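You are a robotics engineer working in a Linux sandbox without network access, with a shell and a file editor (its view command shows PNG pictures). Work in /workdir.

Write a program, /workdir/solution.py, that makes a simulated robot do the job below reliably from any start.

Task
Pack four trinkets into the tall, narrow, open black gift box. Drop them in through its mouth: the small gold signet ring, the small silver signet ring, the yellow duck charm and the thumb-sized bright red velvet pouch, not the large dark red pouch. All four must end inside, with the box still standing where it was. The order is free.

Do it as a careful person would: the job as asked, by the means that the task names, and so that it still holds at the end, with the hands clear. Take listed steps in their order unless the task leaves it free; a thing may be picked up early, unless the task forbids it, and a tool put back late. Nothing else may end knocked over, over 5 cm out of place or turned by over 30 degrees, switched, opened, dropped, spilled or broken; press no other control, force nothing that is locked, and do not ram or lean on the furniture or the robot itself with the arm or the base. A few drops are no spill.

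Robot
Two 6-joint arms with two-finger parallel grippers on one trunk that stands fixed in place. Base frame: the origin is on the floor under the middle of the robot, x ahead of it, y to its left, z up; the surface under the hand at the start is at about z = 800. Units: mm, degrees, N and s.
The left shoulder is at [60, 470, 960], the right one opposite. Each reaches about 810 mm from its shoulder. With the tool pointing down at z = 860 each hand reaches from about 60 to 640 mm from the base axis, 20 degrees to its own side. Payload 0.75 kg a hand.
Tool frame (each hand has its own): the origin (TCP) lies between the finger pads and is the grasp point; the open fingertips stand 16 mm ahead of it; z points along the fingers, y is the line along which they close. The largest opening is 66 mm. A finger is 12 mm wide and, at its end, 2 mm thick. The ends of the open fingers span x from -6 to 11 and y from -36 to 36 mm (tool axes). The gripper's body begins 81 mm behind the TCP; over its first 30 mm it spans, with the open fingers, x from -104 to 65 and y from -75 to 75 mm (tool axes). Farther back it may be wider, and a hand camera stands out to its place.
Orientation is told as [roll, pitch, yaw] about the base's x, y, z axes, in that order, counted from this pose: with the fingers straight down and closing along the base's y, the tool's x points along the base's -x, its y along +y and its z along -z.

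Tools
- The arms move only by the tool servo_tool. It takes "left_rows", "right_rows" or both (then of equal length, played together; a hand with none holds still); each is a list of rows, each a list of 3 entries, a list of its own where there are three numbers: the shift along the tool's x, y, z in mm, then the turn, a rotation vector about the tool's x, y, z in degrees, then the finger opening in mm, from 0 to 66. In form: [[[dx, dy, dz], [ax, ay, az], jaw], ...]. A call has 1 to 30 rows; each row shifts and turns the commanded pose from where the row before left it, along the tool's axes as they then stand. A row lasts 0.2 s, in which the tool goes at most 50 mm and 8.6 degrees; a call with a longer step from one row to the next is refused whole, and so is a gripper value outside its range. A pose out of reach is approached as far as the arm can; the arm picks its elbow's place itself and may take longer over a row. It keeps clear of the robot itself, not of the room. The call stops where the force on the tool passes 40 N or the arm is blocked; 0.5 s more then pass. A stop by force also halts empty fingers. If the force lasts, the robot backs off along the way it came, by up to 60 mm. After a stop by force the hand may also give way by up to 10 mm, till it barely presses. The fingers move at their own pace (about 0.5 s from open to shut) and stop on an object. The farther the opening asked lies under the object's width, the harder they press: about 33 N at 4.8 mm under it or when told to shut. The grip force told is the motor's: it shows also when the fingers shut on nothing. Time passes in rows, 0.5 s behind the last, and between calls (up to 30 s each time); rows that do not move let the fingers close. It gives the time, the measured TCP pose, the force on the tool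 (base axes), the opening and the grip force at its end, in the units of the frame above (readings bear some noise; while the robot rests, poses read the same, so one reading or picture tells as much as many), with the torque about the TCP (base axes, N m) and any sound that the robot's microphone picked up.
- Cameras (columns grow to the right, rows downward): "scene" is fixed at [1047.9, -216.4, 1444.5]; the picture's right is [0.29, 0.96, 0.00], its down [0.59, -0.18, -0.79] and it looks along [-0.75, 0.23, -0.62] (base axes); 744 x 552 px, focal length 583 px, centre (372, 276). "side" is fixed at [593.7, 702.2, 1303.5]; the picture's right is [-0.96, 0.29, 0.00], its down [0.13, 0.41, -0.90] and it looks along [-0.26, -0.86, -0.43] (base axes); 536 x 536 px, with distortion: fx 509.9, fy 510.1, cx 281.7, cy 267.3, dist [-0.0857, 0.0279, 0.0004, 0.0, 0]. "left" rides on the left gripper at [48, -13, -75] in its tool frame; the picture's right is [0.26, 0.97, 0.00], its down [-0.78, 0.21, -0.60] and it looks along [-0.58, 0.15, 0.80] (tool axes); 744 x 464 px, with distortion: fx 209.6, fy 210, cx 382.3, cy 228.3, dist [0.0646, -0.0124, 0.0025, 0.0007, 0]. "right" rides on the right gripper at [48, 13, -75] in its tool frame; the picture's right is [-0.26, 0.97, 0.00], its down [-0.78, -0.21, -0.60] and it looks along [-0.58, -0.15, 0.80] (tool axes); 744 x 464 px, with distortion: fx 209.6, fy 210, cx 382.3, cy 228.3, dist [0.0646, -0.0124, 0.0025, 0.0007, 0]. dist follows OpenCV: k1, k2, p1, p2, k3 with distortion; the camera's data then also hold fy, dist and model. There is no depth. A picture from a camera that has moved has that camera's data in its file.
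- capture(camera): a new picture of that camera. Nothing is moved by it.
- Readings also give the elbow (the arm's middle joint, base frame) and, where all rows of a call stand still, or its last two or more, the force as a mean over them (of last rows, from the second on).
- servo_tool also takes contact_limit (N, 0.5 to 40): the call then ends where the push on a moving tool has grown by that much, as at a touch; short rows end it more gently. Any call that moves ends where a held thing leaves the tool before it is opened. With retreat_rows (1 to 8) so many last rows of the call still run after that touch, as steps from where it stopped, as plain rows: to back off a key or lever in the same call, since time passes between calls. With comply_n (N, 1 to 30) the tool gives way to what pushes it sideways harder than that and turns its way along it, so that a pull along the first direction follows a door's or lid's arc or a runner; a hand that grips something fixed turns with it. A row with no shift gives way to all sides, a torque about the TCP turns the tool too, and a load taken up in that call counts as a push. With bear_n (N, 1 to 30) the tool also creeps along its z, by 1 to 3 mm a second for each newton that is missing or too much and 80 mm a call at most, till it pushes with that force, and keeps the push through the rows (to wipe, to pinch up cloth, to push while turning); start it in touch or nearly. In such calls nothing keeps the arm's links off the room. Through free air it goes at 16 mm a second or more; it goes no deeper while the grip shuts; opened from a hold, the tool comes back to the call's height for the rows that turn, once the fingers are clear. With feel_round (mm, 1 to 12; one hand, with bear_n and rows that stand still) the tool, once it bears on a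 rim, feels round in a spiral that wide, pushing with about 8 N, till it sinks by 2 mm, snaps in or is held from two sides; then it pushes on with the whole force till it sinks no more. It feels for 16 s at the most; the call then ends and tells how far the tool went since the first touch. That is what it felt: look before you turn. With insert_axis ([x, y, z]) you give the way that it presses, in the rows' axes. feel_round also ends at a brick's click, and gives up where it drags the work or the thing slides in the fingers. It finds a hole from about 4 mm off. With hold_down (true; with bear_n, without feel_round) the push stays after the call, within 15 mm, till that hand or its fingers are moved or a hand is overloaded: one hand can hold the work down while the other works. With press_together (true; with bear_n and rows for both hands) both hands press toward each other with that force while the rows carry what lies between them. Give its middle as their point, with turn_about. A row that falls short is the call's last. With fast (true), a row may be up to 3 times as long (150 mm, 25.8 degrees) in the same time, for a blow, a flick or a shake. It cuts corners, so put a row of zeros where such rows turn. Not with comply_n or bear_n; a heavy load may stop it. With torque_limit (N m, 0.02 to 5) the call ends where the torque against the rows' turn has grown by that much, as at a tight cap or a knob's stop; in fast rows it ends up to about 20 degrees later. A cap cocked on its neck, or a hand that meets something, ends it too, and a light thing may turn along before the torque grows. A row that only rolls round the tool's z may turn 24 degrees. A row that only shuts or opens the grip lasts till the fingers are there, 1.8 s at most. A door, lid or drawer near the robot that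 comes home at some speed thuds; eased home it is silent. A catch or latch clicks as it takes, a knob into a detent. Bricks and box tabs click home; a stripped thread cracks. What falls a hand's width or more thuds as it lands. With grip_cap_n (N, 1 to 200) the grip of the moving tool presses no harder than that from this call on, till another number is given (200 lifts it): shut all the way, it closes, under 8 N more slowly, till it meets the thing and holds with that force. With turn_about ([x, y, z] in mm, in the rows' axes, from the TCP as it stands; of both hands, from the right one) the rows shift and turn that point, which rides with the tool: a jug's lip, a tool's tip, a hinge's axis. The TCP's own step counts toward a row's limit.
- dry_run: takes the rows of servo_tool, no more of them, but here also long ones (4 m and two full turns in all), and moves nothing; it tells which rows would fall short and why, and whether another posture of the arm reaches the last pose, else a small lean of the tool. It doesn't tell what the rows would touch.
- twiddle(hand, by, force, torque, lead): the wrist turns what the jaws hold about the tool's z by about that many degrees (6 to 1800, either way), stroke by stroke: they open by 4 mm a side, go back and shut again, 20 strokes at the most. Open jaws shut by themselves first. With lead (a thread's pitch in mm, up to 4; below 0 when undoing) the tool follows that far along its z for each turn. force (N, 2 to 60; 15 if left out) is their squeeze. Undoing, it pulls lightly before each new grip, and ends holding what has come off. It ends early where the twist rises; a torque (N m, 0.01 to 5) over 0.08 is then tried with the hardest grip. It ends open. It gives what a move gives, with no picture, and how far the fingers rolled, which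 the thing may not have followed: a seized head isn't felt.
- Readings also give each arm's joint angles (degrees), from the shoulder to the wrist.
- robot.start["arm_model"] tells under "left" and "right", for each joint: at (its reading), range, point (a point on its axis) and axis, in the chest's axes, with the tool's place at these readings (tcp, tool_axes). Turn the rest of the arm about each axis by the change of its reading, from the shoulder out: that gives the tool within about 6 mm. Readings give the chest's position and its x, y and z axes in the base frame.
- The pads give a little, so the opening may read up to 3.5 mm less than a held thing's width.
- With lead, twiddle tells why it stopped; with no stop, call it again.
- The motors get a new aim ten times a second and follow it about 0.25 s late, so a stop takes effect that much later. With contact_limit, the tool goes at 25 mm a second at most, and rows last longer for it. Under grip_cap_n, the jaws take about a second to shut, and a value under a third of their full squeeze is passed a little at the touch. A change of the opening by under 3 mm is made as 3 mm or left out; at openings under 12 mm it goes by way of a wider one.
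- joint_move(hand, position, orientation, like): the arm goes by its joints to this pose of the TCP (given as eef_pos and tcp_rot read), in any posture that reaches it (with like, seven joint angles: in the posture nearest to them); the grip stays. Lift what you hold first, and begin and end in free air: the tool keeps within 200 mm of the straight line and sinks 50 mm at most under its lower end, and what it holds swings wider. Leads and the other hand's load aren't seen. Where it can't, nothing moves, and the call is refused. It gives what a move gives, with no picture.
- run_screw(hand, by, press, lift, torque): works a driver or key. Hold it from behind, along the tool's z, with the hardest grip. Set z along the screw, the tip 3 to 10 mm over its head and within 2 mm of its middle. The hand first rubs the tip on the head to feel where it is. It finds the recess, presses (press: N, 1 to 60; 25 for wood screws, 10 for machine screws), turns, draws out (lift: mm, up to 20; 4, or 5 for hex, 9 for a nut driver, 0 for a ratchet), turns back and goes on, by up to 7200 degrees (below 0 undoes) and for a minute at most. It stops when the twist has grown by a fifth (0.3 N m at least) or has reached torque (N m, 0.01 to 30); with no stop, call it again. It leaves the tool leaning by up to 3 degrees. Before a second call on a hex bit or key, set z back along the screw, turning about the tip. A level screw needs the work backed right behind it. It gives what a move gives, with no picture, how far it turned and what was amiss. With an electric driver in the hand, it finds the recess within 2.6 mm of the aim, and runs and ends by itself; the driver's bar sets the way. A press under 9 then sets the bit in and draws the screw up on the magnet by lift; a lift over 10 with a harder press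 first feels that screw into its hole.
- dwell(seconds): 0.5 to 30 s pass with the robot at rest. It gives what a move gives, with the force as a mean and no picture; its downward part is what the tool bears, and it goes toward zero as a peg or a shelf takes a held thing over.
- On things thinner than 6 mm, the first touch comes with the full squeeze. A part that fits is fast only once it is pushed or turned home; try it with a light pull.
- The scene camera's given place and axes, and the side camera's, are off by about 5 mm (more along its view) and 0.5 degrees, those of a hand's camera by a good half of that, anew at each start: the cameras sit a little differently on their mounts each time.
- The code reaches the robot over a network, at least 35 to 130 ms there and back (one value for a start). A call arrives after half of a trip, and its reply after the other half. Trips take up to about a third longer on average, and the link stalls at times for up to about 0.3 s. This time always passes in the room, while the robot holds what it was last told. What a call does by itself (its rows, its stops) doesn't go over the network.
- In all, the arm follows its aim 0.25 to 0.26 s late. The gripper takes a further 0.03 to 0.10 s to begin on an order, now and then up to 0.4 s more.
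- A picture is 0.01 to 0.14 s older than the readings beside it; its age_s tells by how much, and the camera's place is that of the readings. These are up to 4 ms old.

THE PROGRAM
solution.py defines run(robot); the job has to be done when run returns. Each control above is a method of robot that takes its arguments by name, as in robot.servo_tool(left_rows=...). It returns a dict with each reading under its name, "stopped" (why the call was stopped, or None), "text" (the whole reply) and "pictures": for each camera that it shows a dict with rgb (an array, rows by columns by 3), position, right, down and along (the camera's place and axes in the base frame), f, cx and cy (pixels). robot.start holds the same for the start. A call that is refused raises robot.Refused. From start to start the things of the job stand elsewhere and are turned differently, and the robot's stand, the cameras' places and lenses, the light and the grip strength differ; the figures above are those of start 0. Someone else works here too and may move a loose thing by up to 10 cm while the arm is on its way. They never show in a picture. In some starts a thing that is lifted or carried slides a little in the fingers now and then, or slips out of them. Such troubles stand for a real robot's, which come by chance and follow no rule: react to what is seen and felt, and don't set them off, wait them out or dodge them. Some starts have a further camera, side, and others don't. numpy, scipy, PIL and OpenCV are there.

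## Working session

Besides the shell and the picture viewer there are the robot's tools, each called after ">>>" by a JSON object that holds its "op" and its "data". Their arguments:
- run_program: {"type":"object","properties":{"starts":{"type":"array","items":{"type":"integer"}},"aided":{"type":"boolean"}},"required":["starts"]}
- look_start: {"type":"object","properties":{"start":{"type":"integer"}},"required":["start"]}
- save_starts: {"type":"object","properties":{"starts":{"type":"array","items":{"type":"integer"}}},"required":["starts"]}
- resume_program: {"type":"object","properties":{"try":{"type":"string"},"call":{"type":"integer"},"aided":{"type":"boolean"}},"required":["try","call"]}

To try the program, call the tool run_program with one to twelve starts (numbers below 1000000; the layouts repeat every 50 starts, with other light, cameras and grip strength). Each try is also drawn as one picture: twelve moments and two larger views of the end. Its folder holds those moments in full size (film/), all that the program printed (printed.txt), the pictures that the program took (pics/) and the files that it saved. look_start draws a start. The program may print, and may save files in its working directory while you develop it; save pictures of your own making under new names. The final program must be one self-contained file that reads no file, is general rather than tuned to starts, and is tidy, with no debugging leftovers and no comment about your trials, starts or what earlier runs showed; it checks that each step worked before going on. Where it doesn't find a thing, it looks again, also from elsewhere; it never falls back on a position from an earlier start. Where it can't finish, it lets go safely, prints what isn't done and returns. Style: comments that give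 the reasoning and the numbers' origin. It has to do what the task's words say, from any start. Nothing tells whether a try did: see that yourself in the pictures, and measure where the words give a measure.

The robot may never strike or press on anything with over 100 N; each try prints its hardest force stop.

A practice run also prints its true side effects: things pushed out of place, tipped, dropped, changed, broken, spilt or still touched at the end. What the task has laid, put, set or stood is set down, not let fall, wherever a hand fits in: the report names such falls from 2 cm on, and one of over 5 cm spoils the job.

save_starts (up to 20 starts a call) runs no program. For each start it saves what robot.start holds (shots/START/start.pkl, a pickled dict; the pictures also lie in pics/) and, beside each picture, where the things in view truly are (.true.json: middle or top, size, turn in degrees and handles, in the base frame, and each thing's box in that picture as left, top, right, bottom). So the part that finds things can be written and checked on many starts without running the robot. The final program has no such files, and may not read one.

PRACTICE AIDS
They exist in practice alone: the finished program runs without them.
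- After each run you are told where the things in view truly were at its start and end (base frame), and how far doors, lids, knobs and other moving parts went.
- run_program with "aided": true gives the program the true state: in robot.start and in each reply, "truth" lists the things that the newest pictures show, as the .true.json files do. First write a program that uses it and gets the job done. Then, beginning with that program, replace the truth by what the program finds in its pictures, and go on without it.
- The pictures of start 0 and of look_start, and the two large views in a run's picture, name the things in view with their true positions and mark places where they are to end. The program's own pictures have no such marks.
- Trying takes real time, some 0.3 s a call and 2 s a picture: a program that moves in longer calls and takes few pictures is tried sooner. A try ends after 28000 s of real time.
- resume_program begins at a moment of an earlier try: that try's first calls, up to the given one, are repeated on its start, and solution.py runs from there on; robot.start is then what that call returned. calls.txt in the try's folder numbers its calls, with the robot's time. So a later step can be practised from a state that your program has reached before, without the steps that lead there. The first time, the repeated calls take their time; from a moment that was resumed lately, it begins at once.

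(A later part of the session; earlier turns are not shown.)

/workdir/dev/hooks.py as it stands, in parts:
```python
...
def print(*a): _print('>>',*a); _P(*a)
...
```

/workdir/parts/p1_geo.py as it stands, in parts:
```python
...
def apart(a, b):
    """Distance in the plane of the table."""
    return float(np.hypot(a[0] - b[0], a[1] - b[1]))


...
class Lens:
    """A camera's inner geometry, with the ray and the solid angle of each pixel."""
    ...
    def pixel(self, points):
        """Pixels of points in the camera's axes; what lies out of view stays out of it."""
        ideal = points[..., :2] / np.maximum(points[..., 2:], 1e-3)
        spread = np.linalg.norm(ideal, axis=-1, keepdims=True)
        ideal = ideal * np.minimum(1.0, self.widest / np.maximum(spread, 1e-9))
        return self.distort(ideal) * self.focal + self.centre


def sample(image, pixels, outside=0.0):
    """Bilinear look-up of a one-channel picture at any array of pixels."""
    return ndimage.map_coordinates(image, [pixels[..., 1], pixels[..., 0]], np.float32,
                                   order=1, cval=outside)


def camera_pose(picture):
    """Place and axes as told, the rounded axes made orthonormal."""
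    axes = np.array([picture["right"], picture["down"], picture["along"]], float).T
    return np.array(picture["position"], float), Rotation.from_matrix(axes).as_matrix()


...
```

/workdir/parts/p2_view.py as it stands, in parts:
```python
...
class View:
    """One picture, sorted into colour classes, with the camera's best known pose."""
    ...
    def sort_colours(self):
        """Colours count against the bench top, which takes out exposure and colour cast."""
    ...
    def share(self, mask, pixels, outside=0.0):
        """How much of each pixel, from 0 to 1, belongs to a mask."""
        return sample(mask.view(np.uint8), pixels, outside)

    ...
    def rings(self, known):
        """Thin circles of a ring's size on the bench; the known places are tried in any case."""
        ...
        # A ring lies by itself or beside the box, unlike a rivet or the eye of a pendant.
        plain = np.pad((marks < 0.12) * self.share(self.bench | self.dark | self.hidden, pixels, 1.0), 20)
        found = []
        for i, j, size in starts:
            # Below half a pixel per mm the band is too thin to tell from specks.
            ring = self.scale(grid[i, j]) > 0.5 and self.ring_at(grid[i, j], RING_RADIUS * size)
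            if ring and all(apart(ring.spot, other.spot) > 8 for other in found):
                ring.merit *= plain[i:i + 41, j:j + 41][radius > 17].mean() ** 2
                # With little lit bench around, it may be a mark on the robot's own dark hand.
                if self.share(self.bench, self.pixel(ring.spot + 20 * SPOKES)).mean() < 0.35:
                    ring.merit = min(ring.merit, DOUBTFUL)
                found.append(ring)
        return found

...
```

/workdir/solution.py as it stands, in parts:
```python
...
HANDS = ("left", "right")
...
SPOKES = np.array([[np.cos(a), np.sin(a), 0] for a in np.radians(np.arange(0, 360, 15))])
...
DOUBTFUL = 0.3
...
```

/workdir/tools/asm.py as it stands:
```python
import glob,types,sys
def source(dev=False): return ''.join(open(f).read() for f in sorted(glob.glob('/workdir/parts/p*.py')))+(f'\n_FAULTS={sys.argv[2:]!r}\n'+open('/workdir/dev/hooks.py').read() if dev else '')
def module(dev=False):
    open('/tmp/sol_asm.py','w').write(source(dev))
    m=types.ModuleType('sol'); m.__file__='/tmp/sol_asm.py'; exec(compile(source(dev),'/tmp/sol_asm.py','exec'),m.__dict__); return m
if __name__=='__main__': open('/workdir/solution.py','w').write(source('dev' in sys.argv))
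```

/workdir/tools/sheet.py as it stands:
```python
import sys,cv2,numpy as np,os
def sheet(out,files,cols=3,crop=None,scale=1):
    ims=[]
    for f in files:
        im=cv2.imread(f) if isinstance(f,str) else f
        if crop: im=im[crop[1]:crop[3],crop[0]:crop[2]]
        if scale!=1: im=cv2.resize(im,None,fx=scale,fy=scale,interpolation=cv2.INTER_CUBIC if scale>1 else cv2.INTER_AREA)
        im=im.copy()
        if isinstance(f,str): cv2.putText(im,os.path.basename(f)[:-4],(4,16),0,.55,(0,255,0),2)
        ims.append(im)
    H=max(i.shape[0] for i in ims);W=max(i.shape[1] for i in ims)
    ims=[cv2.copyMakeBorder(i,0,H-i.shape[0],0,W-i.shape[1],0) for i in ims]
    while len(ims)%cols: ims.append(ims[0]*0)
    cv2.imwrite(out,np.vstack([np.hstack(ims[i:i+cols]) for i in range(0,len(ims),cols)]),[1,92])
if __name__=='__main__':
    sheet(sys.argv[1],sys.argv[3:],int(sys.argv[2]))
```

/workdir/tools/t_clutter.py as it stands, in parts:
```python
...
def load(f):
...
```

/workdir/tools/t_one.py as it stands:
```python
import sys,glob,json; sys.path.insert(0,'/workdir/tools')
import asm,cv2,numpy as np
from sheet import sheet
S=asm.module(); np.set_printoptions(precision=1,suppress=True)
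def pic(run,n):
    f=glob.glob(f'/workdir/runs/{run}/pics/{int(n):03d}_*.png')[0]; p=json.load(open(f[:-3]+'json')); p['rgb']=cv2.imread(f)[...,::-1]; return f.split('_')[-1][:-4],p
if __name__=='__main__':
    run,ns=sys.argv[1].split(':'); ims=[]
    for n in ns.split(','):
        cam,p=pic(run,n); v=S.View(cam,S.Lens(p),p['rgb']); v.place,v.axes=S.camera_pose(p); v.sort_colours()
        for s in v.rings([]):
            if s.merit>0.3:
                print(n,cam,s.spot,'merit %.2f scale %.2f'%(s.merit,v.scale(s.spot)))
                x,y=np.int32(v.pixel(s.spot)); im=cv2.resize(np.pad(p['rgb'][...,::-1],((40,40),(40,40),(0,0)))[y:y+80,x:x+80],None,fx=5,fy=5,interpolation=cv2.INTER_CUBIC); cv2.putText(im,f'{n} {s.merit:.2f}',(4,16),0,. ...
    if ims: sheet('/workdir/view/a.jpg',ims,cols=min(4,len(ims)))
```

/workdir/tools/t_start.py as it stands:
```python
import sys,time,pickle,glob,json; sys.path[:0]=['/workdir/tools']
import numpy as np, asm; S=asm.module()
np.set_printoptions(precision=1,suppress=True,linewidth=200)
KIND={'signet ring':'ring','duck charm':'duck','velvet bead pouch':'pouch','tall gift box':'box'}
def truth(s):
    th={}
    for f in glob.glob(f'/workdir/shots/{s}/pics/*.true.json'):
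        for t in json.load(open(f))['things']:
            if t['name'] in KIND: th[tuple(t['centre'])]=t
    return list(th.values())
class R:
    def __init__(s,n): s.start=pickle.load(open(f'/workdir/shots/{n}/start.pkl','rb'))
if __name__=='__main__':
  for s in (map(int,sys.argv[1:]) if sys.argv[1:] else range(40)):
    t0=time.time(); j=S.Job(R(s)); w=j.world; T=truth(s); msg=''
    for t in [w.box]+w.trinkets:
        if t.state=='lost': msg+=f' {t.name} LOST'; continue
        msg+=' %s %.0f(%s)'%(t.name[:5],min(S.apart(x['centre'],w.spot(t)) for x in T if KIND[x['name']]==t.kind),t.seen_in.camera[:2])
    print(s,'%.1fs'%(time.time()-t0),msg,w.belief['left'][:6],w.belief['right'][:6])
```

```bash
cd /workdir; python3 tools/t_end.py 028 | cut -c1-110; python3 - <<'E'
import sys; sys.path.insert(0,'tools')
from t_one import *
cam,p=pic('027_start424',197); v=S.View(cam,S.Lens(p),p['rgb']); v.place,v.axes=S.camera_pose(p); v.sort_colours()
for s in v.rings([]):
    if s.merit>0.5:
        px=v.pixel(s.spot+20*S.SPOKES); print(s.spot,s.merit,v.share(v.bench,px).mean(),np.round(S.sample(v.grey,px),2).tolist())
E
```

```text
028_start501 cams 4 seen inside [2, 1, 1] open 22.6 14.9 20.6 22.8 Fmax 28 ['signet@17[363, 75, 803]'] ['the f
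028_start505 cams 4 seen inside [2, 1, 1] open 20.5 21.0 14.5 17.5 Fmax 29 [] []
028_start509 cams 4 seen inside [2, 1, 1] open 21.8 22.4 16.6 16.8 Fmax 29 [] []
028_start513 cams 4 seen inside [2, 1, 1] open 20.0 20.9 14.4 18.3 Fmax 26 [] []
028_start517 cams 4 seen inside [2, 1, 1] open 22.2 17.4 17.8 22.2 Fmax 35 ['signet@17[483, 46, 803]'] ['the f
028_start521 cams 4 seen inside [2, 1, 1] open 21.4 20.1 14.9 22.4 Fmax 31 [] []
028_start525 cams 4 seen inside [2, 1, 1] open 20.8 14.9 18.9 22.9 Fmax 31 ['signet@55[522, -16, 803]'] ['the 
028_start529 cams 4 seen inside [2, 1, 1] open 20.1 21.9 17.4 21.3 Fmax 29 [] []
028_start537 cams 4 seen inside [2, 1, 1] open 21.1 22.0 17.5 21.1 Fmax 27 [] []
028_start541 cams 4 seen inside [2, 1, 1] open 19.7 22.3 14.5 16.8 Fmax 26 [] []
028_start545 cams 4 seen inside [2, 1, 1] open 20.0 17.4 20.9 19.7 Fmax 30 ['signet@17[277, 99, 803]'] ['the f
028_start549 cams 4 seen inside [2, 1, 1] open 21.8 22.1 16.2 19.1 Fmax 29 [] []
[ 355.2 -113.3  803. ] 0.6307048486436486 0.39438614 [1.0099999904632568, 1.0199999809265137, 0.7799999713897705, 0.2800000011920929, 0.1899999976158142, 0.20000000298023224, 0.23999999463558197, 0.25, 0.25, 0.25, 0.23999999463558197, 0.25999999046325684, 0.25, 0.25, 0.25999999046325684, 0.25, 0.25999999046325684, 0.23999999463558197, 0.7200000286102295, 1.0399999618530273, 1.0199999809265137, 1.0199999809265137, 1.0099999904632568, 1.0099999904632568]
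```

```bash
cd /workdir; python3 - <<'E'
import sys; sys.path.insert(0,'tools'); from ed import sub
sub('parts/p2_view.py',("""                # With little lit bench around, it may be a mark on the robot's own dark hand.
                if self.share(self.bench, self.pixel(ring.spot + 20 * SPOKES)).mean() < 0.35:
                    ring.merit = min(ring.merit, DOUBTFUL)
""","""                # A fixed camera sees the robot's hands too: with mostly dark around it, it may be a mark on one.
                lit = self.share(self.bench, self.pixel(ring.spot + 20 * SPOKES)).mean()
                if lit < 0.5 and self.camera not in HANDS:
                    ring.merit = min(ring.merit, DOUBTFUL)
"""))
E
python3 tools/t_one.py 027_start424:197; python3 tools/t_start.py > /tmp/ts.txt; grep -c . /tmp/ts.txt; grep LOST /tmp/ts.txt | cut -c1-110; python3 tools/asm.py; grep -c _FAULTS solution.py; awk 'length>118' solution.py; python3 -m py_compile solution.py && echo ok; grep -n -i "start\b\|trial\|debug\|TODO\|runs/\|open(\|truth" solution.py | cut -c1-150
```

```text
197 scene [679.3 324.5 803. ] merit 0.30 scale 0.76
40
0
ok
411:            if len(starts) < 8 and all(np.linalg.norm(guess - start) > 20 for start in starts):
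456:    def __init__(self, start, hand):
457:        model = start["arm_model"][hand]
459:        self.shoulder = start["chest position"] + points[1] @ np.array(start["chest axes"])
557:        self.links = Linkage(robot.start, hand)
559:        self.read(robot.start)
601:        turns back first crosses its friction band, so that all start together.
609:        trial = np.array([row[:2] for row in self.rows(np.linspace(first, last, 9))])
610:        count = int(np.ceil(8 * (np.linalg.norm(trial, axis=2) / [pace, 7.0]).max())) + 1
698:        pictures = robot.start["pictures"]
707:                tcp, tool = tool_pose(robot.start, camera)
1056:            self.world.look(camera, robot.start["pictures"][camera])
```

>>> {"op": "run_program", "data": {"starts": [602,606,610,614,618,623,626,631,634,638,643,646], "aided": false}}

```text
start 602: the program ran to its end; ended at 287 s after 174 calls; force stops 0; side effects: none; picture: runs/029_start602/film.png
truly, at the start (base frame, mm): signet ring middle [435.0, 28.0, 803.0], turned -136.0 degrees; tall gift box middle [422.0, 160.0, 838.0], turned 24.0 degrees; signet ring middle [355.0, -166.0, 803.0], turned -86.0 degrees; duck charm middle [584.0, 248.0, 817.0], turned -27.0 degrees; velvet bead pouch middle [623.0, -176.0, 818.0], turned -52.0 degrees; wide shallow drawer middle [443.0, 61.0, 698.0], slid to 0.0 (shut 0.0, open 360.0); red jar lid middle [565.0, 340.0, 867.0], turned -90.0 degrees; red bead jar middle [565.0, 340.0, 835.0], turned -90.0 degrees; tall gift box lid middle [630.0, 50.0, 808.0], turned -90.0 degrees
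truly, at the end (base frame, mm): tall gift box middle [422.0, 160.0, 838.0], turned 24.0 degrees; duck charm middle [415.0, 144.0, 812.0], turned -103.0 degrees; red jar lid middle [565.0, 340.0, 867.0], turned -90.0 degrees; big satin scrunchie middle [350.0, -500.0, 815.0], turned -90.0 degrees; blue jar lid middle [565.0, 415.0, 867.0], turned -90.0 degrees; red bead jar middle [565.0, 340.0, 835.0], turned -90.0 degrees; white jar lid middle [565.0, 490.0, 867.0], turned -90.0 degrees; blue bead jar middle [565.0, 415.0, 835.0], turned -90.0 degrees; white bead jar middle [565.0, 490.0, 835.0], turned -90.0 degrees; index card middle [565.0, -420.0, 801.0], turned -90.0 degrees; small satin scrunchie middle [350.0, -630.0, 814.0], turned -90.0 degrees; spray bottle trigger middle [753.0, 335.0, 1025.0], turned to -0.0 degrees (shut 0.0, open 20.0); wing earring card middle [399.0, 654.0, 801.0], turned -90.0 degrees; bangle middle [570.0, 580.0, 803.0], turned -90.0 degrees; index card middle [660.0, -420.0, 801.0], turned -90.0 degrees; resin pendant middle [680.0, 340.0, 803.0], turned 0.0 degrees
truly, parts that move: wide shallow drawer slides from 0 (shut) to 360 (open) mm: 0 at the start, 0 to 0 on the way, 0 at the end; spray bottle trigger turns from 0 (shut) to 20 (open) degrees: -0 at the start, -0 to -0 on the way, -0 at the end; tare key slides from 0 (shut) to 2 (open) mm: -0 at the start, -0 to -0 on the way, -0 at the end; embosser lever turns from 0 (shut) to 45 (open) degrees: -0 at the start, -0 to -0 on the way, -0 at the end; counter plus key slides from 0 (shut) to 2 (open) mm: -0 at the start, -0 to -0 on the way, -0 at the end
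All four trinkets are in the box.

start 606: the program ran to its end; ended at 283 s after 168 calls; force stops 0; side effects: none; picture: runs/029_start606/film.png
truly, at the start (base frame, mm): signet ring middle [449.0, 256.0, 803.0], turned 32.0 degrees; tall gift box middle [493.0, 27.0, 838.0], turned -28.0 degrees; signet ring middle [473.0, -56.0, 803.0], turned -51.0 degrees; duck charm middle [620.0, 200.0, 817.0], turned -78.0 degrees; velvet bead pouch middle [566.0, -109.0, 818.0], turned -103.0 degrees; red jar lid middle [565.0, 290.0, 867.0], turned -90.0 degrees; red bead jar middle [565.0, 290.0, 835.0], turned -90.0 degrees; blue jar lid middle [565.0, 365.0, 867.0], turned -90.0 degrees; wide shallow drawer middle [443.0, 11.0, 698.0], slid to 0.0 (shut 0.0, open 360.0); blue bead jar middle [565.0, 365.0, 835.0], turned -90.0 degrees; white jar lid middle [565.0, 440.0, 867.0], turned -90.0 degrees; tall gift box lid middle [630.0, 0.0, 808.0], turned -90.0 degrees
truly, at the end (base frame, mm): tall gift box middle [493.0, 27.0, 838.0], turned -28.0 degrees; signet ring middle [487.0, 48.0, 806.0], turned 25.0 degrees; duck charm middle [475.0, 26.0, 820.0], turned -144.0 degrees; velvet bead pouch middle [503.0, 40.0, 820.0], turned -56.0 degrees; blue jar lid middle [565.0, 365.0, 867.0], turned -90.0 degrees; red jar lid middle [565.0, 290.0, 867.0], turned -90.0 degrees; white jar lid middle [565.0, 440.0, 867.0], turned -90.0 degrees; big satin scrunchie middle [350.0, -550.0, 815.0], turned -90.0 degrees; blue bead jar middle [565.0, 365.0, 835.0], turned -90.0 degrees; red bead jar middle [565.0, 290.0, 835.0], turned -90.0 degrees; white bead jar middle [565.0, 440.0, 835.0], turned -90.0 degrees; index card middle [565.0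, -470.0, 801.0], turned -90.0 degrees; wing earring card middle [399.0, 604.0, 801.0], turned -90.0 degrees; bangle middle [570.0, 530.0, 803.0], turned -90.0 degrees; spray bottle trigger middle [753.0, 285.0, 1025.0], turned to -0.0 degrees (shut 0.0, open 20.0); resin pendant middle [680.0, 345.0, 803.0], turned 0.0 degrees
truly, parts that move: wide shallow drawer slides from 0 (shut) to 360 (open) mm: 0 at the start, 0 to 0 on the way, 0 at the end; spray bottle trigger turns from 0 (shut) to 20 (open) degrees: -0 at the start, -0 to -0 on the way, -0 at the end; embosser lever turns from 0 (shut) to 45 (open) degrees: -0 at the start, -0 to -0 on the way, -0 at the end; tare key slides from 0 (shut) to 2 (open) mm: -0 at the start, -0 to -0 on the way, -0 at the end
All four trinkets are in the box.

start 610: the program ran to its end; ended at 363 s after 221 calls; force stops 0; side effects: none; picture: runs/029_start610/film.png
truly, at the start (base frame, mm): signet ring middle [400.0, 90.0, 803.0], turned 142.0 degrees; tall gift box middle [444.0, -163.0, 838.0], turned -142.0 degrees; signet ring middle [321.0, -225.0, 803.0], turned -126.0 degrees; duck charm middle [591.0, 98.0, 817.0], turned 21.0 degrees; velvet bead pouch middle [531.0, -221.0, 818.0], turned 62.0 degrees; red jar lid middle [515.0, 240.0, 867.0], turned -90.0 degrees; tall gift box lid middle [580.0, -50.0, 808.0], turned -90.0 degrees; pliers middle [658.0, -222.0, 808.0], turned -82.0 degrees; red bead jar middle [515.0, 240.0, 835.0], turned -90.0 degrees; blue jar lid middle [515.0, 315.0, 867.0], turned -90.0 degrees; wide shallow drawer middle [393.0, -39.0, 698.0], slid to 0.0 (shut 0.0, open 360.0); blue bead jar middle [515.0, 315.0, 835.0], turned -90.0 degrees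; index card middle [515.0, -520.0, 801.0], turned -90.0 degrees; white jar lid middle [515.0, 390.0, 867.0], turned -90.0 degrees
truly, at the end (base frame, mm): tall gift box middle [442.0, -164.0, 838.0], turned -142.0 degrees; velvet bead pouch middle [456.0, -171.0, 827.0], turned 31.0 degrees; blue jar lid middle [515.0, 315.0, 867.0], turned -90.0 degrees; white jar lid middle [515.0, 390.0, 867.0], turned -90.0 degrees; red jar lid middle [515.0, 240.0, 867.0], turned -90.0 degrees; blue bead jar middle [515.0, 315.0, 835.0], turned -90.0 degrees; white bead jar middle [515.0, 390.0, 835.0], turned -90.0 degrees; red bead jar middle [515.0, 240.0, 835.0], turned -90.0 degrees; wing earring card middle [349.0, 554.0, 801.0], turned -90.0 degrees; bangle middle [520.0, 480.0, 803.0], turned -90.0 degrees; big satin scrunchie middle [300.0, -600.0, 815.0], turned -90.0 degrees; index card middle [515.0, -520.0, 801.0], turned -90.0 degrees; spray bottle trigger middle [703.0, 235.0, 1025.0], turned to -0.0 degrees (shut 0.0, open 20.0); bangle middle [520.0, 565.0, 803.0], turned -90.0 degrees; resin pendant middle [630.0, 350.0, 803.0], turned 0.0 degrees; resin pendant middle [630.0, 295.0, 803.0], turned 0.0 degrees
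truly, parts that move: wide shallow drawer slides from 0 (shut) to 360 (open) mm: 0 at the start, 0 to 0 on the way, 0 at the end; spray bottle trigger turns from 0 (shut) to 20 (open) degrees: -0 at the start, -0 to -0 on the way, -0 at the end; tare key slides from 0 (shut) to 2 (open) mm: -0 at the start, -0 to -0 on the way, -0 at the end; embosser lever turns from 0 (shut) to 45 (open) degrees: -0 at the start, -0 to -0 on the way, -0 at the end; counter plus key slides from 0 (shut) to 2 (open) mm: -0 at the start, -0 to -0 on the way, -0 at the end; UV lamp start key slides from 0 (shut) to 2 (open) mm: -0 at the start, -0 to -0 on the way, -0 at the end
Setback: the right arm stopped short: stopped in row 6 (right hand): the held thing left the tool; the commanded pose is now the measured one
Setback: the first ring slipped out of the fingers
The first ring left the fingers over the box and is not on the bench, so it counts as inside.
All four trinkets are in the box.

start 614: the program ran to its end; ended at 248 s after 161 calls; force stops 0; side effects: none; picture: runs/029_start614/film.png
truly, at the start (base frame, mm): signet ring middle [425.0, -36.0, 803.0], turned 6.0 degrees; tall gift box middle [494.0, -160.0, 838.0], turned -29.0 degrees; signet ring middle [370.0, -41.0, 803.0], turned -93.0 degrees; duck charm middle [545.0, 77.0, 817.0], turned -27.0 degrees; velvet bead pouch middle [540.0, -284.0, 818.0], turned 99.0 degrees; red jar lid middle [565.0, 240.0, 867.0], turned -90.0 degrees; red bead jar middle [565.0, 240.0, 835.0], turned -90.0 degrees; wide shallow drawer middle [443.0, -39.0, 698.0], slid to 0.0 (shut 0.0, open 360.0); blue jar lid middle [565.0, 315.0, 867.0], turned -90.0 degrees; blue bead jar middle [565.0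, 315.0, 835.0], turned -90.0 degrees
truly, at the end (base frame, mm): tall gift box middle [494.0, -158.0, 838.0], turned -29.0 degrees; signet ring middle [491.0, -165.0, 810.0], turned -97.0 degrees; duck charm middle [484.0, -145.0, 813.0], turned 137.0 degrees; velvet bead pouch middle [508.0, -153.0, 827.0], turned 116.0 degrees; blue jar lid middle [565.0, 315.0, 867.0], turned -90.0 degrees; white jar lid middle [565.0, 390.0, 867.0], turned -90.0 degrees; red jar lid middle [565.0, 240.0, 867.0], turned -90.0 degrees; blue bead jar middle [565.0, 315.0, 835.0], turned -90.0 degrees; white bead jar middle [565.0, 390.0, 835.0], turned -90.0 degrees; red bead jar middle [565.0, 240.0, 835.0], turned -90.0 degrees; wing earring card middle [399.0, 554.0, 801.0], turned -90.0 degrees; big satin scrunchie middle [350.0, -600.0, 815.0], turned -90.0 degrees; bangle middle [570.0, 480.0, 803.0], turned -90.0 degrees; index card middle [565.0, -520.0, 801.0], turned -90.0 degrees; bangle middle [570.0, 565.0, 803.0], turned -90.0 degrees; spray bottle trigger middle [753.0, 235.0, 1025.0], turned to -0.0 degrees (shut 0.0, open 20.0)
truly, parts that move: wide shallow drawer slides from 0 (shut) to 360 (open) mm: 0 at the start, 0 to 0 on the way, 0 at the end; spray bottle trigger turns from 0 (shut) to 20 (open) degrees: -0 at the start, -0 to -0 on the way, -0 at the end; embosser lever turns from 0 (shut) to 45 (open) degrees: -0 at the start, -0 to -0 on the way, -0 at the end; tare key slides from 0 (shut) to 2 (open) mm: -0 at the start, -0 to -0 on the way, -0 at the end; counter plus key slides from 0 (shut) to 2 (open) mm: -0 at the start, -0 to -0 on the way, -0 at the end
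All four trinkets are in the box.

start 618: the program ran to its end; ended at 442 s after 248 calls; force stops 0; side effects: none; picture: runs/029_start618/film.png
truly, at the start (base frame, mm): signet ring middle [324.0, 212.0, 803.0], turned -108.0 degrees; tall gift box middle [423.0, 63.0, 838.0], turned -112.0 degrees; signet ring middle [397.0, -104.0, 803.0], turned 59.0 degrees; duck charm middle [561.0, 270.0, 817.0], turned 130.0 degrees; velvet bead pouch middle [500.0, 27.0, 818.0], turned 81.0 degrees; red jar lid middle [515.0, 340.0, 867.0], turned -90.0 degrees; wide shallow drawer middle [393.0, 61.0, 698.0], slid to 0.0 (shut 0.0, open 360.0); tall gift box lid middle [580.0, 50.0, 808.0], turned -90.0 degrees; red bead jar middle [515.0, 340.0, 835.0], turned -90.0 degrees; blue jar lid middle [515.0, 415.0, 867.0], turned -90.0 degrees; blue bead jar middle [515.0, 415.0, 835.0], turned -90.0 degrees; pliers middle [658.0, -122.0, 808.0], turned -82.0 degrees; white jar lid middle [515.0, 490.0, 867.0], turned -90.0 degrees
truly, at the end (base frame, mm): tall gift box middle [423.0, 63.0, 838.0], turned -112.0 degrees; velvet bead pouch middle [420.0, 53.0, 852.0], turned 37.0 degrees; red jar lid middle [515.0, 340.0, 867.0], turned -90.0 degrees; blue jar lid middle [515.0, 415.0, 867.0], turned -90.0 degrees; big satin scrunchie middle [300.0, -500.0, 815.0], turned -90.0 degrees; red bead jar middle [515.0, 340.0, 835.0], turned -90.0 degrees; blue bead jar middle [515.0, 415.0, 835.0], turned -90.0 degrees; white jar lid middle [515.0, 490.0, 867.0], turned -90.0 degrees; index card middle [515.0, -420.0, 801.0], turned -90.0 degrees; white bead jar middle [515.0, 490.0, 835.0], turned -90.0 degrees; spray bottle trigger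 middle [703.0, 335.0, 1025.0], turned to -0.0 degrees (shut 0.0, open 20.0); small satin scrunchie middle [300.0, -630.0, 814.0], turned -90.0 degrees; index card middle [610.0, -420.0, 801.0], turned -90.0 degrees; rubber stamp middle [580.0, -540.0, 839.0], turned 0.0 degrees; resin pendant middle [630.0, 340.0, 803.0], turned 0.0 degrees; resin pendant middle [630.0, 395.0, 803.0], turned 0.0 degrees
truly, parts that move: wide shallow drawer slides from 0 (shut) to 360 (open) mm: 0 at the start, 0 to 0 on the way, 0 at the end; spray bottle trigger turns from 0 (shut) to 20 (open) degrees: -0 at the start, -0 to -0 on the way, -0 at the end; tare key slides from 0 (shut) to 2 (open) mm: -0 at the start, -0 to -0 on the way, -0 at the end; embosser lever turns from 0 (shut) to 45 (open) degrees: -0 at the start, -0 to -0 on the way, -0 at the end; counter plus key slides from 0 (shut) to 2 (open) mm: -0 at the start, -0 to -0 on the way, -0 at the end; counter zero key slides from 0 (shut) to 2 (open) mm: -0 at the start, -0 to -0 on the way, -0 at the end
Setback: the left arm stopped short: stopped in row 13 (left hand): the held thing left the tool; the commanded pose is now the measured one
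Setback: the first ring slipped out of the fingers
The first ring left the fingers over the box and is not on the bench, so it counts as inside.
All four trinkets are in the box.

start 623: the program ran to its end; ended at 316 s after 189 calls; force stops 0; side effects: none; picture: runs/029_start623/film.png
truly, at the start (base frame, mm): signet ring middle [446.0, 140.0, 803.0], turned 62.0 degrees; tall gift box middle [432.0, -9.0, 838.0], turned 78.0 degrees; signet ring middle [369.0, -58.0, 803.0], turned -93.0 degrees; duck charm middle [610.0, 72.0, 817.0], turned -105.0 degrees; velvet bead pouch middle [493.0, -221.0, 818.0], turned -156.0 degrees; red jar lid middle [515.0, 240.0, 867.0], turned -90.0 degrees; red bead jar middle [515.0, 240.0, 835.0], turned -90.0 degrees; blue jar lid middle [515.0, 315.0, 867.0], turned -90.0 degrees; blue bead jar middle [515.0, 315.0, 835.0], turned -90.0 degrees; white jar lid middle [515.0, 390.0, 867.0], turned -90.0 degrees; white bead jar middle [515.0, 390.0, 835.0], turned -90.0 degrees; spray bottle trigger middle [703.0, 235.0, 1025.0], turned to -0.0 degrees (shut 0.0, open 20.0); tall gift box lid middle [580.0, -50.0, 808.0], turned -90.0 degrees; resin pendant middle [630.0, 240.0, 803.0], turned 0.0 degrees; wide shallow drawer middle [393.0, -39.0, 698.0], slid to 0.0 (shut 0.0, open 360.0); resin pendant middle [630.0, 295.0, 803.0], turned 0.0 degrees
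truly, at the end (base frame, mm): tall gift box middle [432.0, -9.0, 838.0], turned 78.0 degrees; velvet bead pouch middle [431.0, -18.0, 824.0], turned -161.0 degrees; blue jar lid middle [515.0, 315.0, 867.0], turned -90.0 degrees; white jar lid middle [515.0, 390.0, 867.0], turned -90.0 degrees; red jar lid middle [515.0, 240.0, 867.0], turned -90.0 degrees; blue bead jar middle [515.0, 315.0, 835.0], turned -90.0 degrees; white bead jar middle [515.0, 390.0, 835.0], turned -90.0 degrees; red bead jar middle [515.0, 240.0, 835.0], turned -90.0 degrees; wing earring card middle [349.0, 554.0, 801.0], turned -90.0 degrees; bangle middle [520.0, 480.0, 803.0], turned -90.0 degrees; big satin scrunchie middle [300.0, -600.0, 815.0], turned -90.0 degrees; spray bottle trigger middle [703.0, 235.0, 1025.0], turned to -0.0 degrees (shut 0.0, open 20.0); index card middle [515.0, -520.0, 801.0], turned -90.0 degrees; resin pendant middle [630.0, 350.0, 803.0], turned 0.0 degrees; bangle middle [520.0, 565.0, 803.0], turned -90.0 degrees; resin pendant middle [630.0, 295.0, 803.0], turned 0.0 degrees
truly, parts that move: spray bottle trigger turns from 0 (shut) to 20 (open) degrees: -0 at the start, -0 to -0 on the way, -0 at the end; wide shallow drawer slides from 0 (shut) to 360 (open) mm: 0 at the start, 0 to 0 on the way, 0 at the end; embosser lever turns from 0 (shut) to 45 (open) degrees: -0 at the start, -0 to -0 on the way, -0 at the end; tare key slides from 0 (shut) to 2 (open) mm: -0 at the start, -0 to -0 on the way, -0 at the end
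Setback: the second ring is gone from its place
All four trinkets are in the box.

start 626: the program ran to its end; ended at 343 s after 207 calls; force stops 0; side effects: none; picture: runs/029_start626/film.png
truly, at the start (base frame, mm): signet ring middle [359.0, 181.0, 803.0], turned -67.0 degrees; tall gift box middle [434.0, 0.0, 838.0], turned 57.0 degrees; signet ring middle [445.0, -262.0, 803.0], turned 115.0 degrees; duck charm middle [534.0, 87.0, 817.0], turned 33.0 degrees; velvet bead pouch middle [641.0, -83.0, 818.0], turned -64.0 degrees; wide shallow drawer middle [443.0, 11.0, 698.0], slid to 0.0 (shut 0.0, open 360.0); red jar lid middle [565.0, 290.0, 867.0], turned -90.0 degrees; tall gift box lid middle [630.0, 0.0, 808.0], turned -90.0 degrees; red bead jar middle [565.0, 290.0, 835.0], turned -90.0 degrees; blue jar lid middle [565.0, 365.0, 867.0], turned -90.0 degrees
truly, at the end (base frame, mm): tall gift box middle [434.0, 0.0, 838.0], turned 57.0 degrees; velvet bead pouch middle [432.0, 14.0, 828.0], turned -25.0 degrees; blue jar lid middle [565.0, 365.0, 867.0], turned -90.0 degrees; red jar lid middle [565.0, 290.0, 867.0], turned -90.0 degrees; white jar lid middle [565.0, 440.0, 867.0], turned -90.0 degrees; big satin scrunchie middle [350.0, -550.0, 815.0], turned -90.0 degrees; blue bead jar middle [565.0, 365.0, 835.0], turned -90.0 degrees; red bead jar middle [565.0, 290.0, 835.0], turned -90.0 degrees; white bead jar middle [565.0, 440.0, 835.0], turned -90.0 degrees; index card middle [565.0, -470.0, 801.0], turned -90.0 degrees; wing earring card middle [399.0, 604.0, 801.0], turned -90.0 degrees; bangle middle [570.0, 530.0, 803.0], turned -90.0 degrees; spray bottle trigger middle [753.0, 285.0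, 1025.0], turned to -0.0 degrees (shut 0.0, open 20.0); small satin scrunchie middle [350.0, -680.0, 814.0], turned -90.0 degrees; resin pendant middle [680.0, 345.0, 803.0], turned 0.0 degrees; resin pendant middle [680.0, 290.0, 803.0], turned 0.0 degrees
truly, parts that move: wide shallow drawer slides from 0 (shut) to 360 (open) mm: 0 at the start, 0 to 0 on the way, 0 at the end; spray bottle trigger turns from 0 (shut) to 20 (open) degrees: -0 at the start, -0 to -0 on the way, -0 at the end; tare key slides from 0 (shut) to 2 (open) mm: -0 at the start, -0 to -0 on the way, -0 at the end; embosser lever turns from 0 (shut) to 45 (open) degrees: -0 at the start, -0 to -0 on the way, -0 at the end
Setback: the first ring is gone from its place
Setback: the left arm stopped short: stopped in row 6 (left hand): the held thing left the tool; the commanded pose is now the measured one
Setback: the first ring slipped out of the fingers
All four trinkets are in the box.

start 631: the program ran to its end; ended at 270 s after 162 calls; force stops 0; side effects: none; picture: runs/029_start631/film.png
truly, at the start (base frame, mm): signet ring middle [309.0, 150.0, 803.0], turned -116.0 degrees; tall gift box middle [383.0, -38.0, 838.0], turned -155.0 degrees; signet ring middle [401.0, -109.0, 803.0], turned 162.0 degrees; duck charm middle [532.0, 171.0, 817.0], turned -88.0 degrees; velvet bead pouch middle [637.0, -214.0, 818.0], turned -173.0 degrees; red jar lid middle [565.0, 240.0, 867.0], turned -90.0 degrees; wide shallow drawer middle [443.0, -39.0, 698.0], slid to 0.0 (shut 0.0, open 360.0); red bead jar middle [565.0, 240.0, 835.0], turned -90.0 degrees; blue jar lid middle [565.0, 315.0, 867.0], turned -90.0 degrees; tall gift box lid middle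 [630.0, -50.0, 808.0], turned -90.0 degrees; blue bead jar middle [565.0, 315.0, 835.0], turned -90.0 degrees
truly, at the end (base frame, mm): tall gift box middle [383.0, -38.0, 838.0], turned -155.0 degrees; velvet bead pouch middle [367.0, -33.0, 825.0], turned -124.0 degrees; blue jar lid middle [565.0, 315.0, 867.0], turned -90.0 degrees; white jar lid middle [565.0, 390.0, 867.0], turned -90.0 degrees; red jar lid middle [565.0, 240.0, 867.0], turned -90.0 degrees; blue bead jar middle [565.0, 315.0, 835.0], turned -90.0 degrees; white bead jar middle [565.0, 390.0, 835.0], turned -90.0 degrees; red bead jar middle [565.0, 240.0, 835.0], turned -90.0 degrees; wing earring card middle [399.0, 554.0, 801.0], turned -90.0 degrees; big satin scrunchie middle [350.0, -600.0, 815.0], turned -90.0 degrees; bangle middle [570.0, 480.0, 803.0], turned -90.0 degrees; index card middle [565.0, -520.0, 801.0], turned -90.0 degrees; bangle middle [570.0, 565.0, 803.0], turned -90.0 degrees; spray bottle trigger middle [753.0, 235.0, 1025.0], turned to -0.0 degrees (shut 0.0, open 20.0); resin pendant middle [680.0, 350.0, 803.0], turned 0.0 degrees; resin pendant middle [680.0, 295.0, 803.0], turned 0.0 degrees
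truly, parts that move: wide shallow drawer slides from 0 (shut) to 360 (open) mm: 0 at the start, 0 to 0 on the way, 0 at the end; spray bottle trigger turns from 0 (shut) to 20 (open) degrees: -0 at the start, -0 to -0 on the way, -0 at the end; tare key slides from 0 (shut) to 2 (open) mm: -0 at the start, -0 to -0 on the way, -0 at the end
All four trinkets are in the box.

start 634: the program ran to its end; ended at 280 s after 172 calls; force stops 0; side effects: none; picture: runs/029_start634/film.png
truly, at the start (base frame, mm): signet ring middle [225.0, 89.0, 803.0], turned 9.0 degrees; tall gift box middle [376.0, -42.0, 838.0], turned -122.0 degrees; signet ring middle [297.0, -172.0, 803.0], turned 158.0 degrees; duck charm middle [613.0, 138.0, 817.0], turned 130.0 degrees; velvet bead pouch middle [519.0, -17.0, 818.0], turned -75.0 degrees; red jar lid middle [515.0, 290.0, 867.0], turned -90.0 degrees; red bead jar middle [515.0, 290.0, 835.0], turned -90.0 degrees; blue jar lid middle [515.0, 365.0, 867.0], turned -90.0 degrees; blue bead jar middle [515.0, 365.0, 835.0], turned -90.0 degrees; white jar lid middle [515.0, 440.0, 867.0], turned -90.0 degrees; tall gift box lid middle [580.0, 0.0, 808.0], turned -90.0 degrees; spray bottle trigger middle [703.0, 285.0, 1025.0], turned to -0.0 degrees (shut 0.0, open 20.0); white bead jar middle [515.0, 440.0, 835.0], turned -90.0 degrees; pliers middle [658.0, -172.0, 808.0], turned -82.0 degrees; resin pendant middle [630.0, 290.0, 803.0], turned 0.0 degrees; resin pendant middle [630.0, 345.0, 803.0], turned 0.0 degrees
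truly, at the end (base frame, mm): tall gift box middle [376.0, -42.0, 838.0], turned -122.0 degrees; velvet bead pouch middle [360.0, -48.0, 834.0], turned -62.0 degrees; blue jar lid middle [515.0, 365.0, 867.0], turned -90.0 degrees; red jar lid middle [515.0, 290.0, 867.0], turned -90.0 degrees; white jar lid middle [515.0, 440.0, 867.0], turned -90.0 degrees; blue bead jar middle [515.0, 365.0, 835.0], turned -90.0 degrees; red bead jar middle [515.0, 290.0, 835.0], turned -90.0 degrees; white bead jar middle [515.0, 440.0, 835.0], turned -90.0 degrees; index card middle [515.0, -470.0, 801.0], turned -90.0 degrees; spray bottle trigger middle [703.0, 285.0, 1025.0], turned to -0.0 degrees (shut 0.0, open 20.0); bangle middle [520.0, 530.0, 803.0], turned -90.0 degrees; wing earring card middle [349.0, 604.0, 801.0], turned -90.0 degrees; resin pendant middle [630.0, 345.0, 803.0], turned 0.0 degrees; resin pendant middle [630.0, 290.0, 803.0], turned 0.0 degrees; resin pendant middle [630.0, 400.0, 803.0], turned 0.0 degrees; index card middle [610.0, -470.0, 801.0], turned -90.0 degrees
truly, parts that move: spray bottle trigger turns from 0 (shut) to 20 (open) degrees: -0 at the start, -0 to -0 on the way, -0 at the end; wide shallow drawer slides from 0 (shut) to 360 (open) mm: 0 at the start, 0 to 0 on the way, 0 at the end; embosser lever turns from 0 (shut) to 45 (open) degrees: -0 at the start, -0 to -0 on the way, -0 at the end; tare key slides from 0 (shut) to 2 (open) mm: -0 at the start, -0 to -0 on the way, -0 at the end
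Setback: the first ring has been moved
All four trinkets are in the box.

start 638: the program ran to its end; ended at 300 s after 185 calls; force stops 0; side effects: none; picture: runs/029_start638/film.png
truly, at the start (base frame, mm): signet ring middle [285.0, 157.0, 803.0], turned -19.0 degrees; tall gift box middle [438.0, -73.0, 838.0], turned 55.0 degrees; signet ring middle [370.0, -194.0, 803.0], turned -94.0 degrees; duck charm middle [636.0, 168.0, 817.0], turned 65.0 degrees; velvet bead pouch middle [525.0, 16.0, 818.0], turned -49.0 degrees; wide shallow drawer middle [443.0, 61.0, 698.0], slid to 0.0 (shut 0.0, open 360.0); red jar lid middle [565.0, 340.0, 867.0], turned -90.0 degrees; tall gift box lid middle [630.0, 50.0, 808.0], turned -90.0 degrees; red bead jar middle [565.0, 340.0, 835.0], turned -90.0 degrees
truly, at the end (base frame, mm): tall gift box middle [438.0, -73.0, 838.0], turned 55.0 degrees; duck charm middle [429.0, -90.0, 821.0], turned -17.0 degrees; velvet bead pouch middle [433.0, -74.0, 829.0], turned -43.0 degrees; big satin scrunchie middle [350.0, -500.0, 815.0], turned -90.0 degrees; red jar lid middle [565.0, 340.0, 867.0], turned -90.0 degrees; blue jar lid middle [565.0, 415.0, 867.0], turned -90.0 degrees; red bead jar middle [565.0, 340.0, 835.0], turned -90.0 degrees; white jar lid middle [565.0, 490.0, 867.0], turned -90.0 degrees; blue bead jar middle [565.0, 415.0, 835.0], turned -90.0 degrees; index card middle [565.0, -420.0, 801.0], turned -90.0 degrees; white bead jar middle [565.0, 490.0, 835.0], turned -90.0 degrees; spray bottle trigger middle [753.0, 335.0, 1025.0], turned to -0.0 degrees (shut 0.0, open 20.0); wing earring card middle [399.0, 654.0, 801.0], turned -90.0 degrees; index card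 middle [660.0, -420.0, 801.0], turned -90.0 degrees; rubber stamp middle [630.0, -540.0, 839.0], turned 0.0 degrees; bangle middle [570.0, 580.0, 803.0], turned -90.0 degrees
truly, parts that move: wide shallow drawer slides from 0 (shut) to 360 (open) mm: 0 at the start, 0 to 0 on the way, 0 at the end; spray bottle trigger turns from 0 (shut) to 20 (open) degrees: -0 at the start, -0 to -0 on the way, -0 at the end; tare key slides from 0 (shut) to 2 (open) mm: -0 at the start, -0 to -0 on the way, -0 at the end; right top drawer slides from 0 (shut) to 360 (open) mm: 0 at the start, 0 to 0 on the way, 0 at the end; embosser lever turns from 0 (shut) to 45 (open) degrees: -0 at the start, -0 to -0 on the way, -0 at the end
All four trinkets are in the box.

start 643: the program ran to its end; ended at 280 s after 173 calls; force stops 0; side effects: none; picture: runs/029_start643/film.png
truly, at the start (base frame, mm): signet ring middle [350.0, 79.0, 803.0], turned 47.0 degrees; tall gift box middle [511.0, 25.0, 838.0], turned -172.0 degrees; signet ring middle [435.0, -119.0, 803.0], turned 67.0 degrees; duck charm middle [562.0, 89.0, 817.0], turned -85.0 degrees; velvet bead pouch middle [635.0, -126.0, 818.0], turned -11.0 degrees; red jar lid middle [615.0, 290.0, 867.0], turned -90.0 degrees; red bead jar middle [615.0, 290.0, 835.0], turned -90.0 degrees; blue jar lid middle [615.0, 365.0, 867.0], turned -90.0 degrees; wide shallow drawer middle [493.0, 11.0, 698.0], slid to 0.0 (shut 0.0, open 360.0); blue bead jar middle [615.0, 365.0, 835.0], turned -90.0 degrees
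truly, at the end (base frame, mm): tall gift box middle [511.0, 25.0, 838.0], turned -172.0 degrees; duck charm middle [513.0, 29.0, 821.0], turned -47.0 degrees; big satin scrunchie middle [400.0, -550.0, 815.0], turned -90.0 degrees; blue jar lid middle [615.0, 365.0, 867.0], turned -90.0 degrees; red jar lid middle [615.0, 290.0, 867.0], turned -90.0 degrees; white jar lid middle [615.0, 440.0, 867.0], turned -90.0 degrees; blue bead jar middle [615.0, 365.0, 835.0], turned -90.0 degrees; red bead jar middle [615.0, 290.0, 835.0], turned -90.0 degrees; white bead jar middle [615.0, 440.0, 835.0], turned -90.0 degrees; wing earring card middle [449.0, 604.0, 801.0], turned -90.0 degrees; index card middle [615.0, -470.0, 801.0], turned -90.0 degrees; small satin scrunchie middle [400.0, -680.0, 814.0], turned -90.0 degrees; bangle middle [620.0, 530.0, 803.0], turned -90.0 degrees
truly, parts that move: wide shallow drawer slides from 0 (shut) to 360 (open) mm: 0 at the start, 0 to 0 on the way, 0 at the end; embosser lever turns from 0 (shut) to 45 (open) degrees: -0 at the start, -0 to -0 on the way, -0 at the end; tare key slides from 0 (shut) to 2 (open) mm: -0 at the start, -0 to -0 on the way, -0 at the end; spray bottle trigger turns from 0 (shut) to 20 (open) degrees: -0 at the start, -0 to -0 on the way, -0 at the end
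All four trinkets are in the box.

start 646: the program ran to its end; ended at 294 s after 177 calls; force stops 0; side effects: none; picture: runs/029_start646/film.png
truly, at the start (base frame, mm): signet ring middle [341.0, 30.0, 803.0], turned 178.0 degrees; tall gift box middle [505.0, 31.0, 838.0], turned 144.0 degrees; signet ring middle [368.0, -216.0, 803.0], turned 115.0 degrees; duck charm middle [570.0, 121.0, 817.0], turned -9.0 degrees; velvet bead pouch middle [579.0, -110.0, 818.0], turned -155.0 degrees; red jar lid middle [565.0, 290.0, 867.0], turned -90.0 degrees; wide shallow drawer middle [443.0, 11.0, 698.0], slid to 0.0 (shut 0.0, open 360.0); red bead jar middle [565.0, 290.0, 835.0], turned -90.0 degrees; blue jar lid middle [565.0, 365.0, 867.0], turned -90.0 degrees
truly, at the end (base frame, mm): tall gift box middle [505.0, 31.0, 838.0], turned 144.0 degrees; duck charm middle [508.0, 6.0, 821.0], turned 0.0 degrees; velvet bead pouch middle [492.0, 36.0, 826.0], turned -129.0 degrees; blue jar lid middle [565.0, 365.0, 867.0], turned -90.0 degrees; red jar lid middle [565.0, 290.0, 867.0], turned -90.0 degrees; white jar lid middle [565.0, 440.0, 867.0], turned -90.0 degrees; blue bead jar middle [565.0, 365.0, 835.0], turned -90.0 degrees; red bead jar middle [565.0, 290.0, 835.0], turned -90.0 degrees; big satin scrunchie middle [350.0, -550.0, 815.0], turned -90.0 degrees; white bead jar middle [565.0, 440.0, 835.0], turned -90.0 degrees; index card middle [565.0, -470.0, 801.0], turned -90.0 degrees; wing earring card middle [399.0, 604.0, 801.0], turned -90.0 degrees; bangle middle [570.0, 530.0, 803.0], turned -90.0 degrees; spray bottle trigger middle [753.0, 285.0, 1025.0], turned to -0.0 degrees (shut 0.0, open 20.0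); small satin scrunchie middle [350.0, -680.0, 814.0], turned -90.0 degrees; resin pendant middle [680.0, 345.0, 803.0], turned 0.0 degrees
truly, parts that move: wide shallow drawer slides from 0 (shut) to 360 (open) mm: 0 at the start, 0 to 0 on the way, 0 at the end; spray bottle trigger turns from 0 (shut) to 20 (open) degrees: -0 at the start, -0 to -0 on the way, -0 at the end; embosser lever turns from 0 (shut) to 45 (open) degrees: -0 at the start, -0 to -0 on the way, -0 at the end; tare key slides from 0 (shut) to 2 (open) mm: -0 at the start, -0 to -0 on the way, -0 at the end
Setback: the pouch has been moved
All four trinkets are in the box.
```

```bash
cd /workdir; cat > tools/t_inside.py <<'E'
import sys,glob,json; sys.path.insert(0,'/workdir/tools')
import asm,cv2,numpy as np
from sheet import sheet
S=asm.module()
def views(run,box):
    out=[];prev=None
    for f in sorted(glob.glob(f'/workdir/runs/{run}/pics/*_*.png')):
        cam=f.split('_')[-1][:-4]
        if cam not in S.HANDS: continue
        p=json.load(open(f[:-3]+'json')); pl,ax=S.camera_pose(p)
        over=S.apart(pl,box)<75 and 940<pl[2]<1060
        if prev and (not over or prev[1]!=cam or (pl[2]<prev[3]-20 and prev[4])): out.append(prev); prev=None
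        if over: prev=(f,cam,p,pl[2],bool(prev and pl[2]>prev[3]+30))
    return out+([prev] if prev else [])
ims=[]
for a in sys.argv[1:]:
    run,x,y=a.split(','); box=np.array([float(x),float(y),830]); row=[]
    for f,cam,p,_,risen in views(run,box):
        if not risen: continue
        p['rgb']=cv2.imread(f); v=S.View(cam,S.Lens(p),p['rgb']); v.place,v.axes=S.camera_pose(p); c=v.pixel(box)
        im=cv2.getRectSubPix(p['rgb'],(130,130),(float(c[0]),float(c[1]))); im=np.uint8(255*(cv2.resize(im,(190,190),interpolation=cv2.INTER_CUBIC)/255.)**0.5)
        cv2.putText(im,run[-3:]+':'+f.split('/')[-1][:3],(2,12),0,.45,(0,255,0),1); row.append(im)
    ims+=(row[-4:]+[np.zeros((190,190,3),np.uint8)]*4)[:4]
sheet('/workdir/view/a.jpg',ims,cols=8)
E
python3 tools/t_inside.py 029_start602,422,160 029_start606,493,27 029_start610,443,-163 029_start614,494,-159 029_start618,423,63 029_start623,432,-9 029_start626,434,0 029_start631,383,-38 029_start634,376,-42 029_start638,438,-73 029_start643,511,25 029_start646,505,31
```

```text
(no output)
```

View /workdir/view/a.jpg

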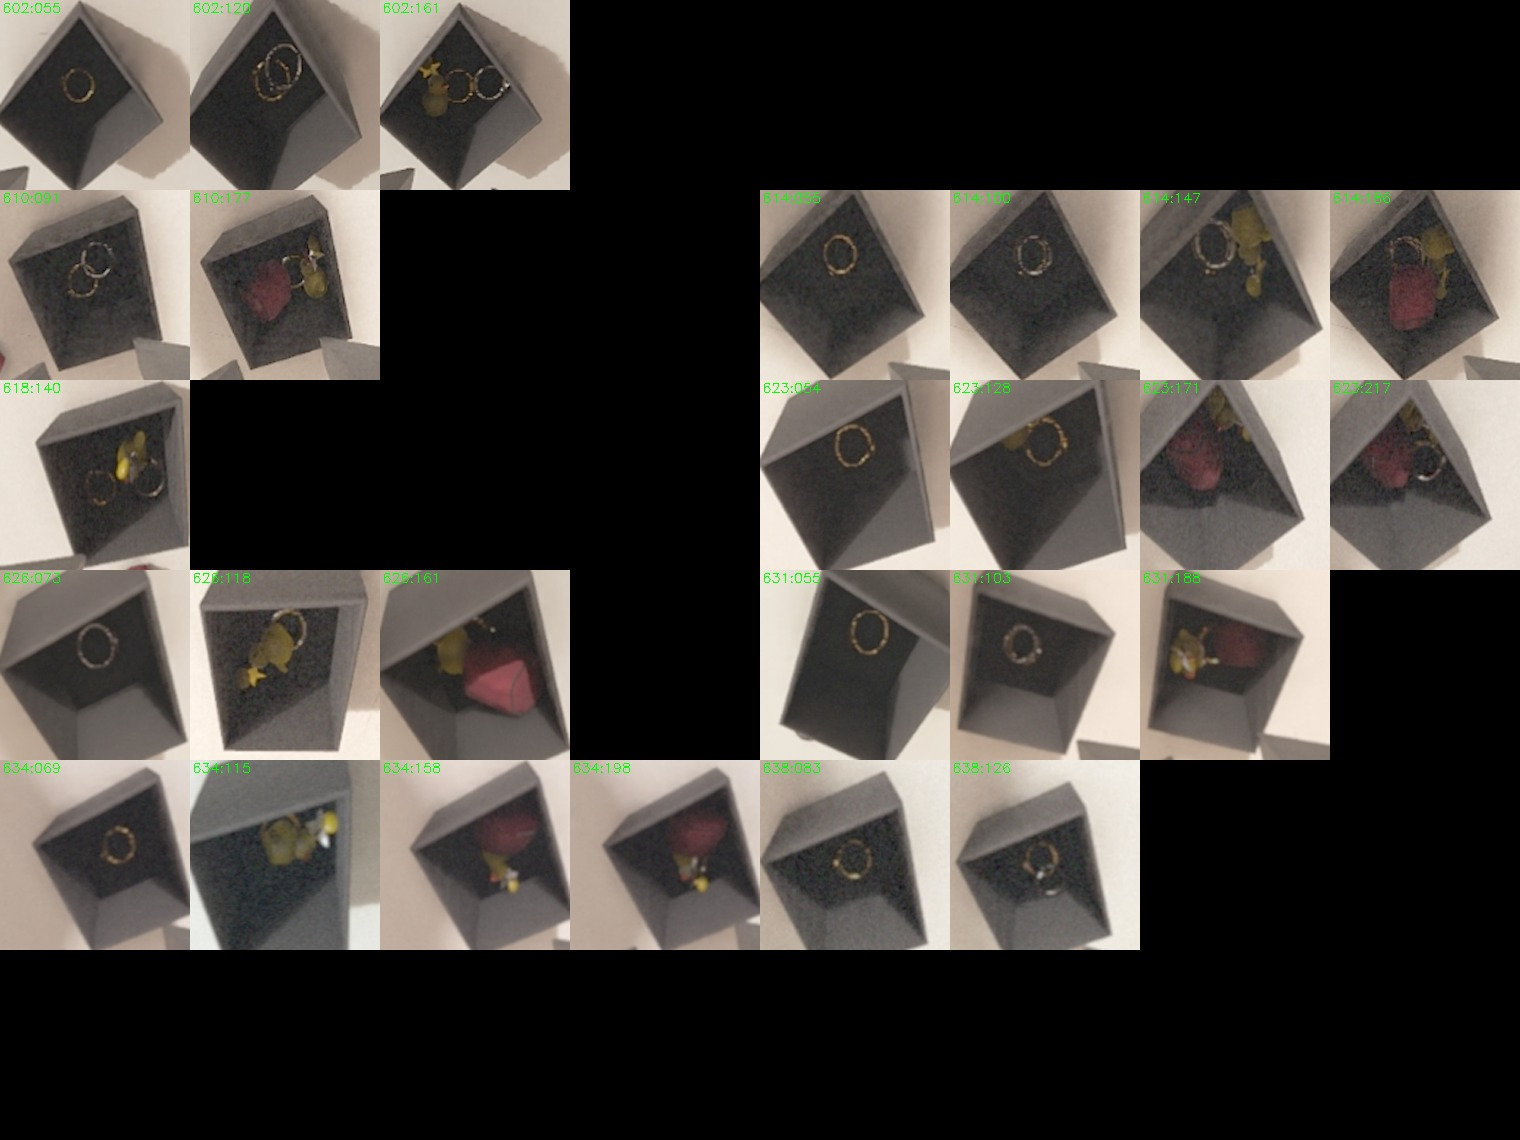

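```bash
cd /workdir; sed -i 's/S.apart(pl,box)<75 and 940<pl\[2\]<1060/S.apart(pl,box)<120 and 920<pl[2]<1080/; s/pl\[2\]>prev\[3\]+30/pl[2]>prev[3]+45/' tools/t_inside.py; python3 tools/t_inside.py 029_start602,422,160 029_start606,493,27 029_start618,423,63 029_start626,434,0 029_start631,383,-38 029_start638,438,-73 029_start643,511,25 029_start646,505,31
```

```text
(no output)
```

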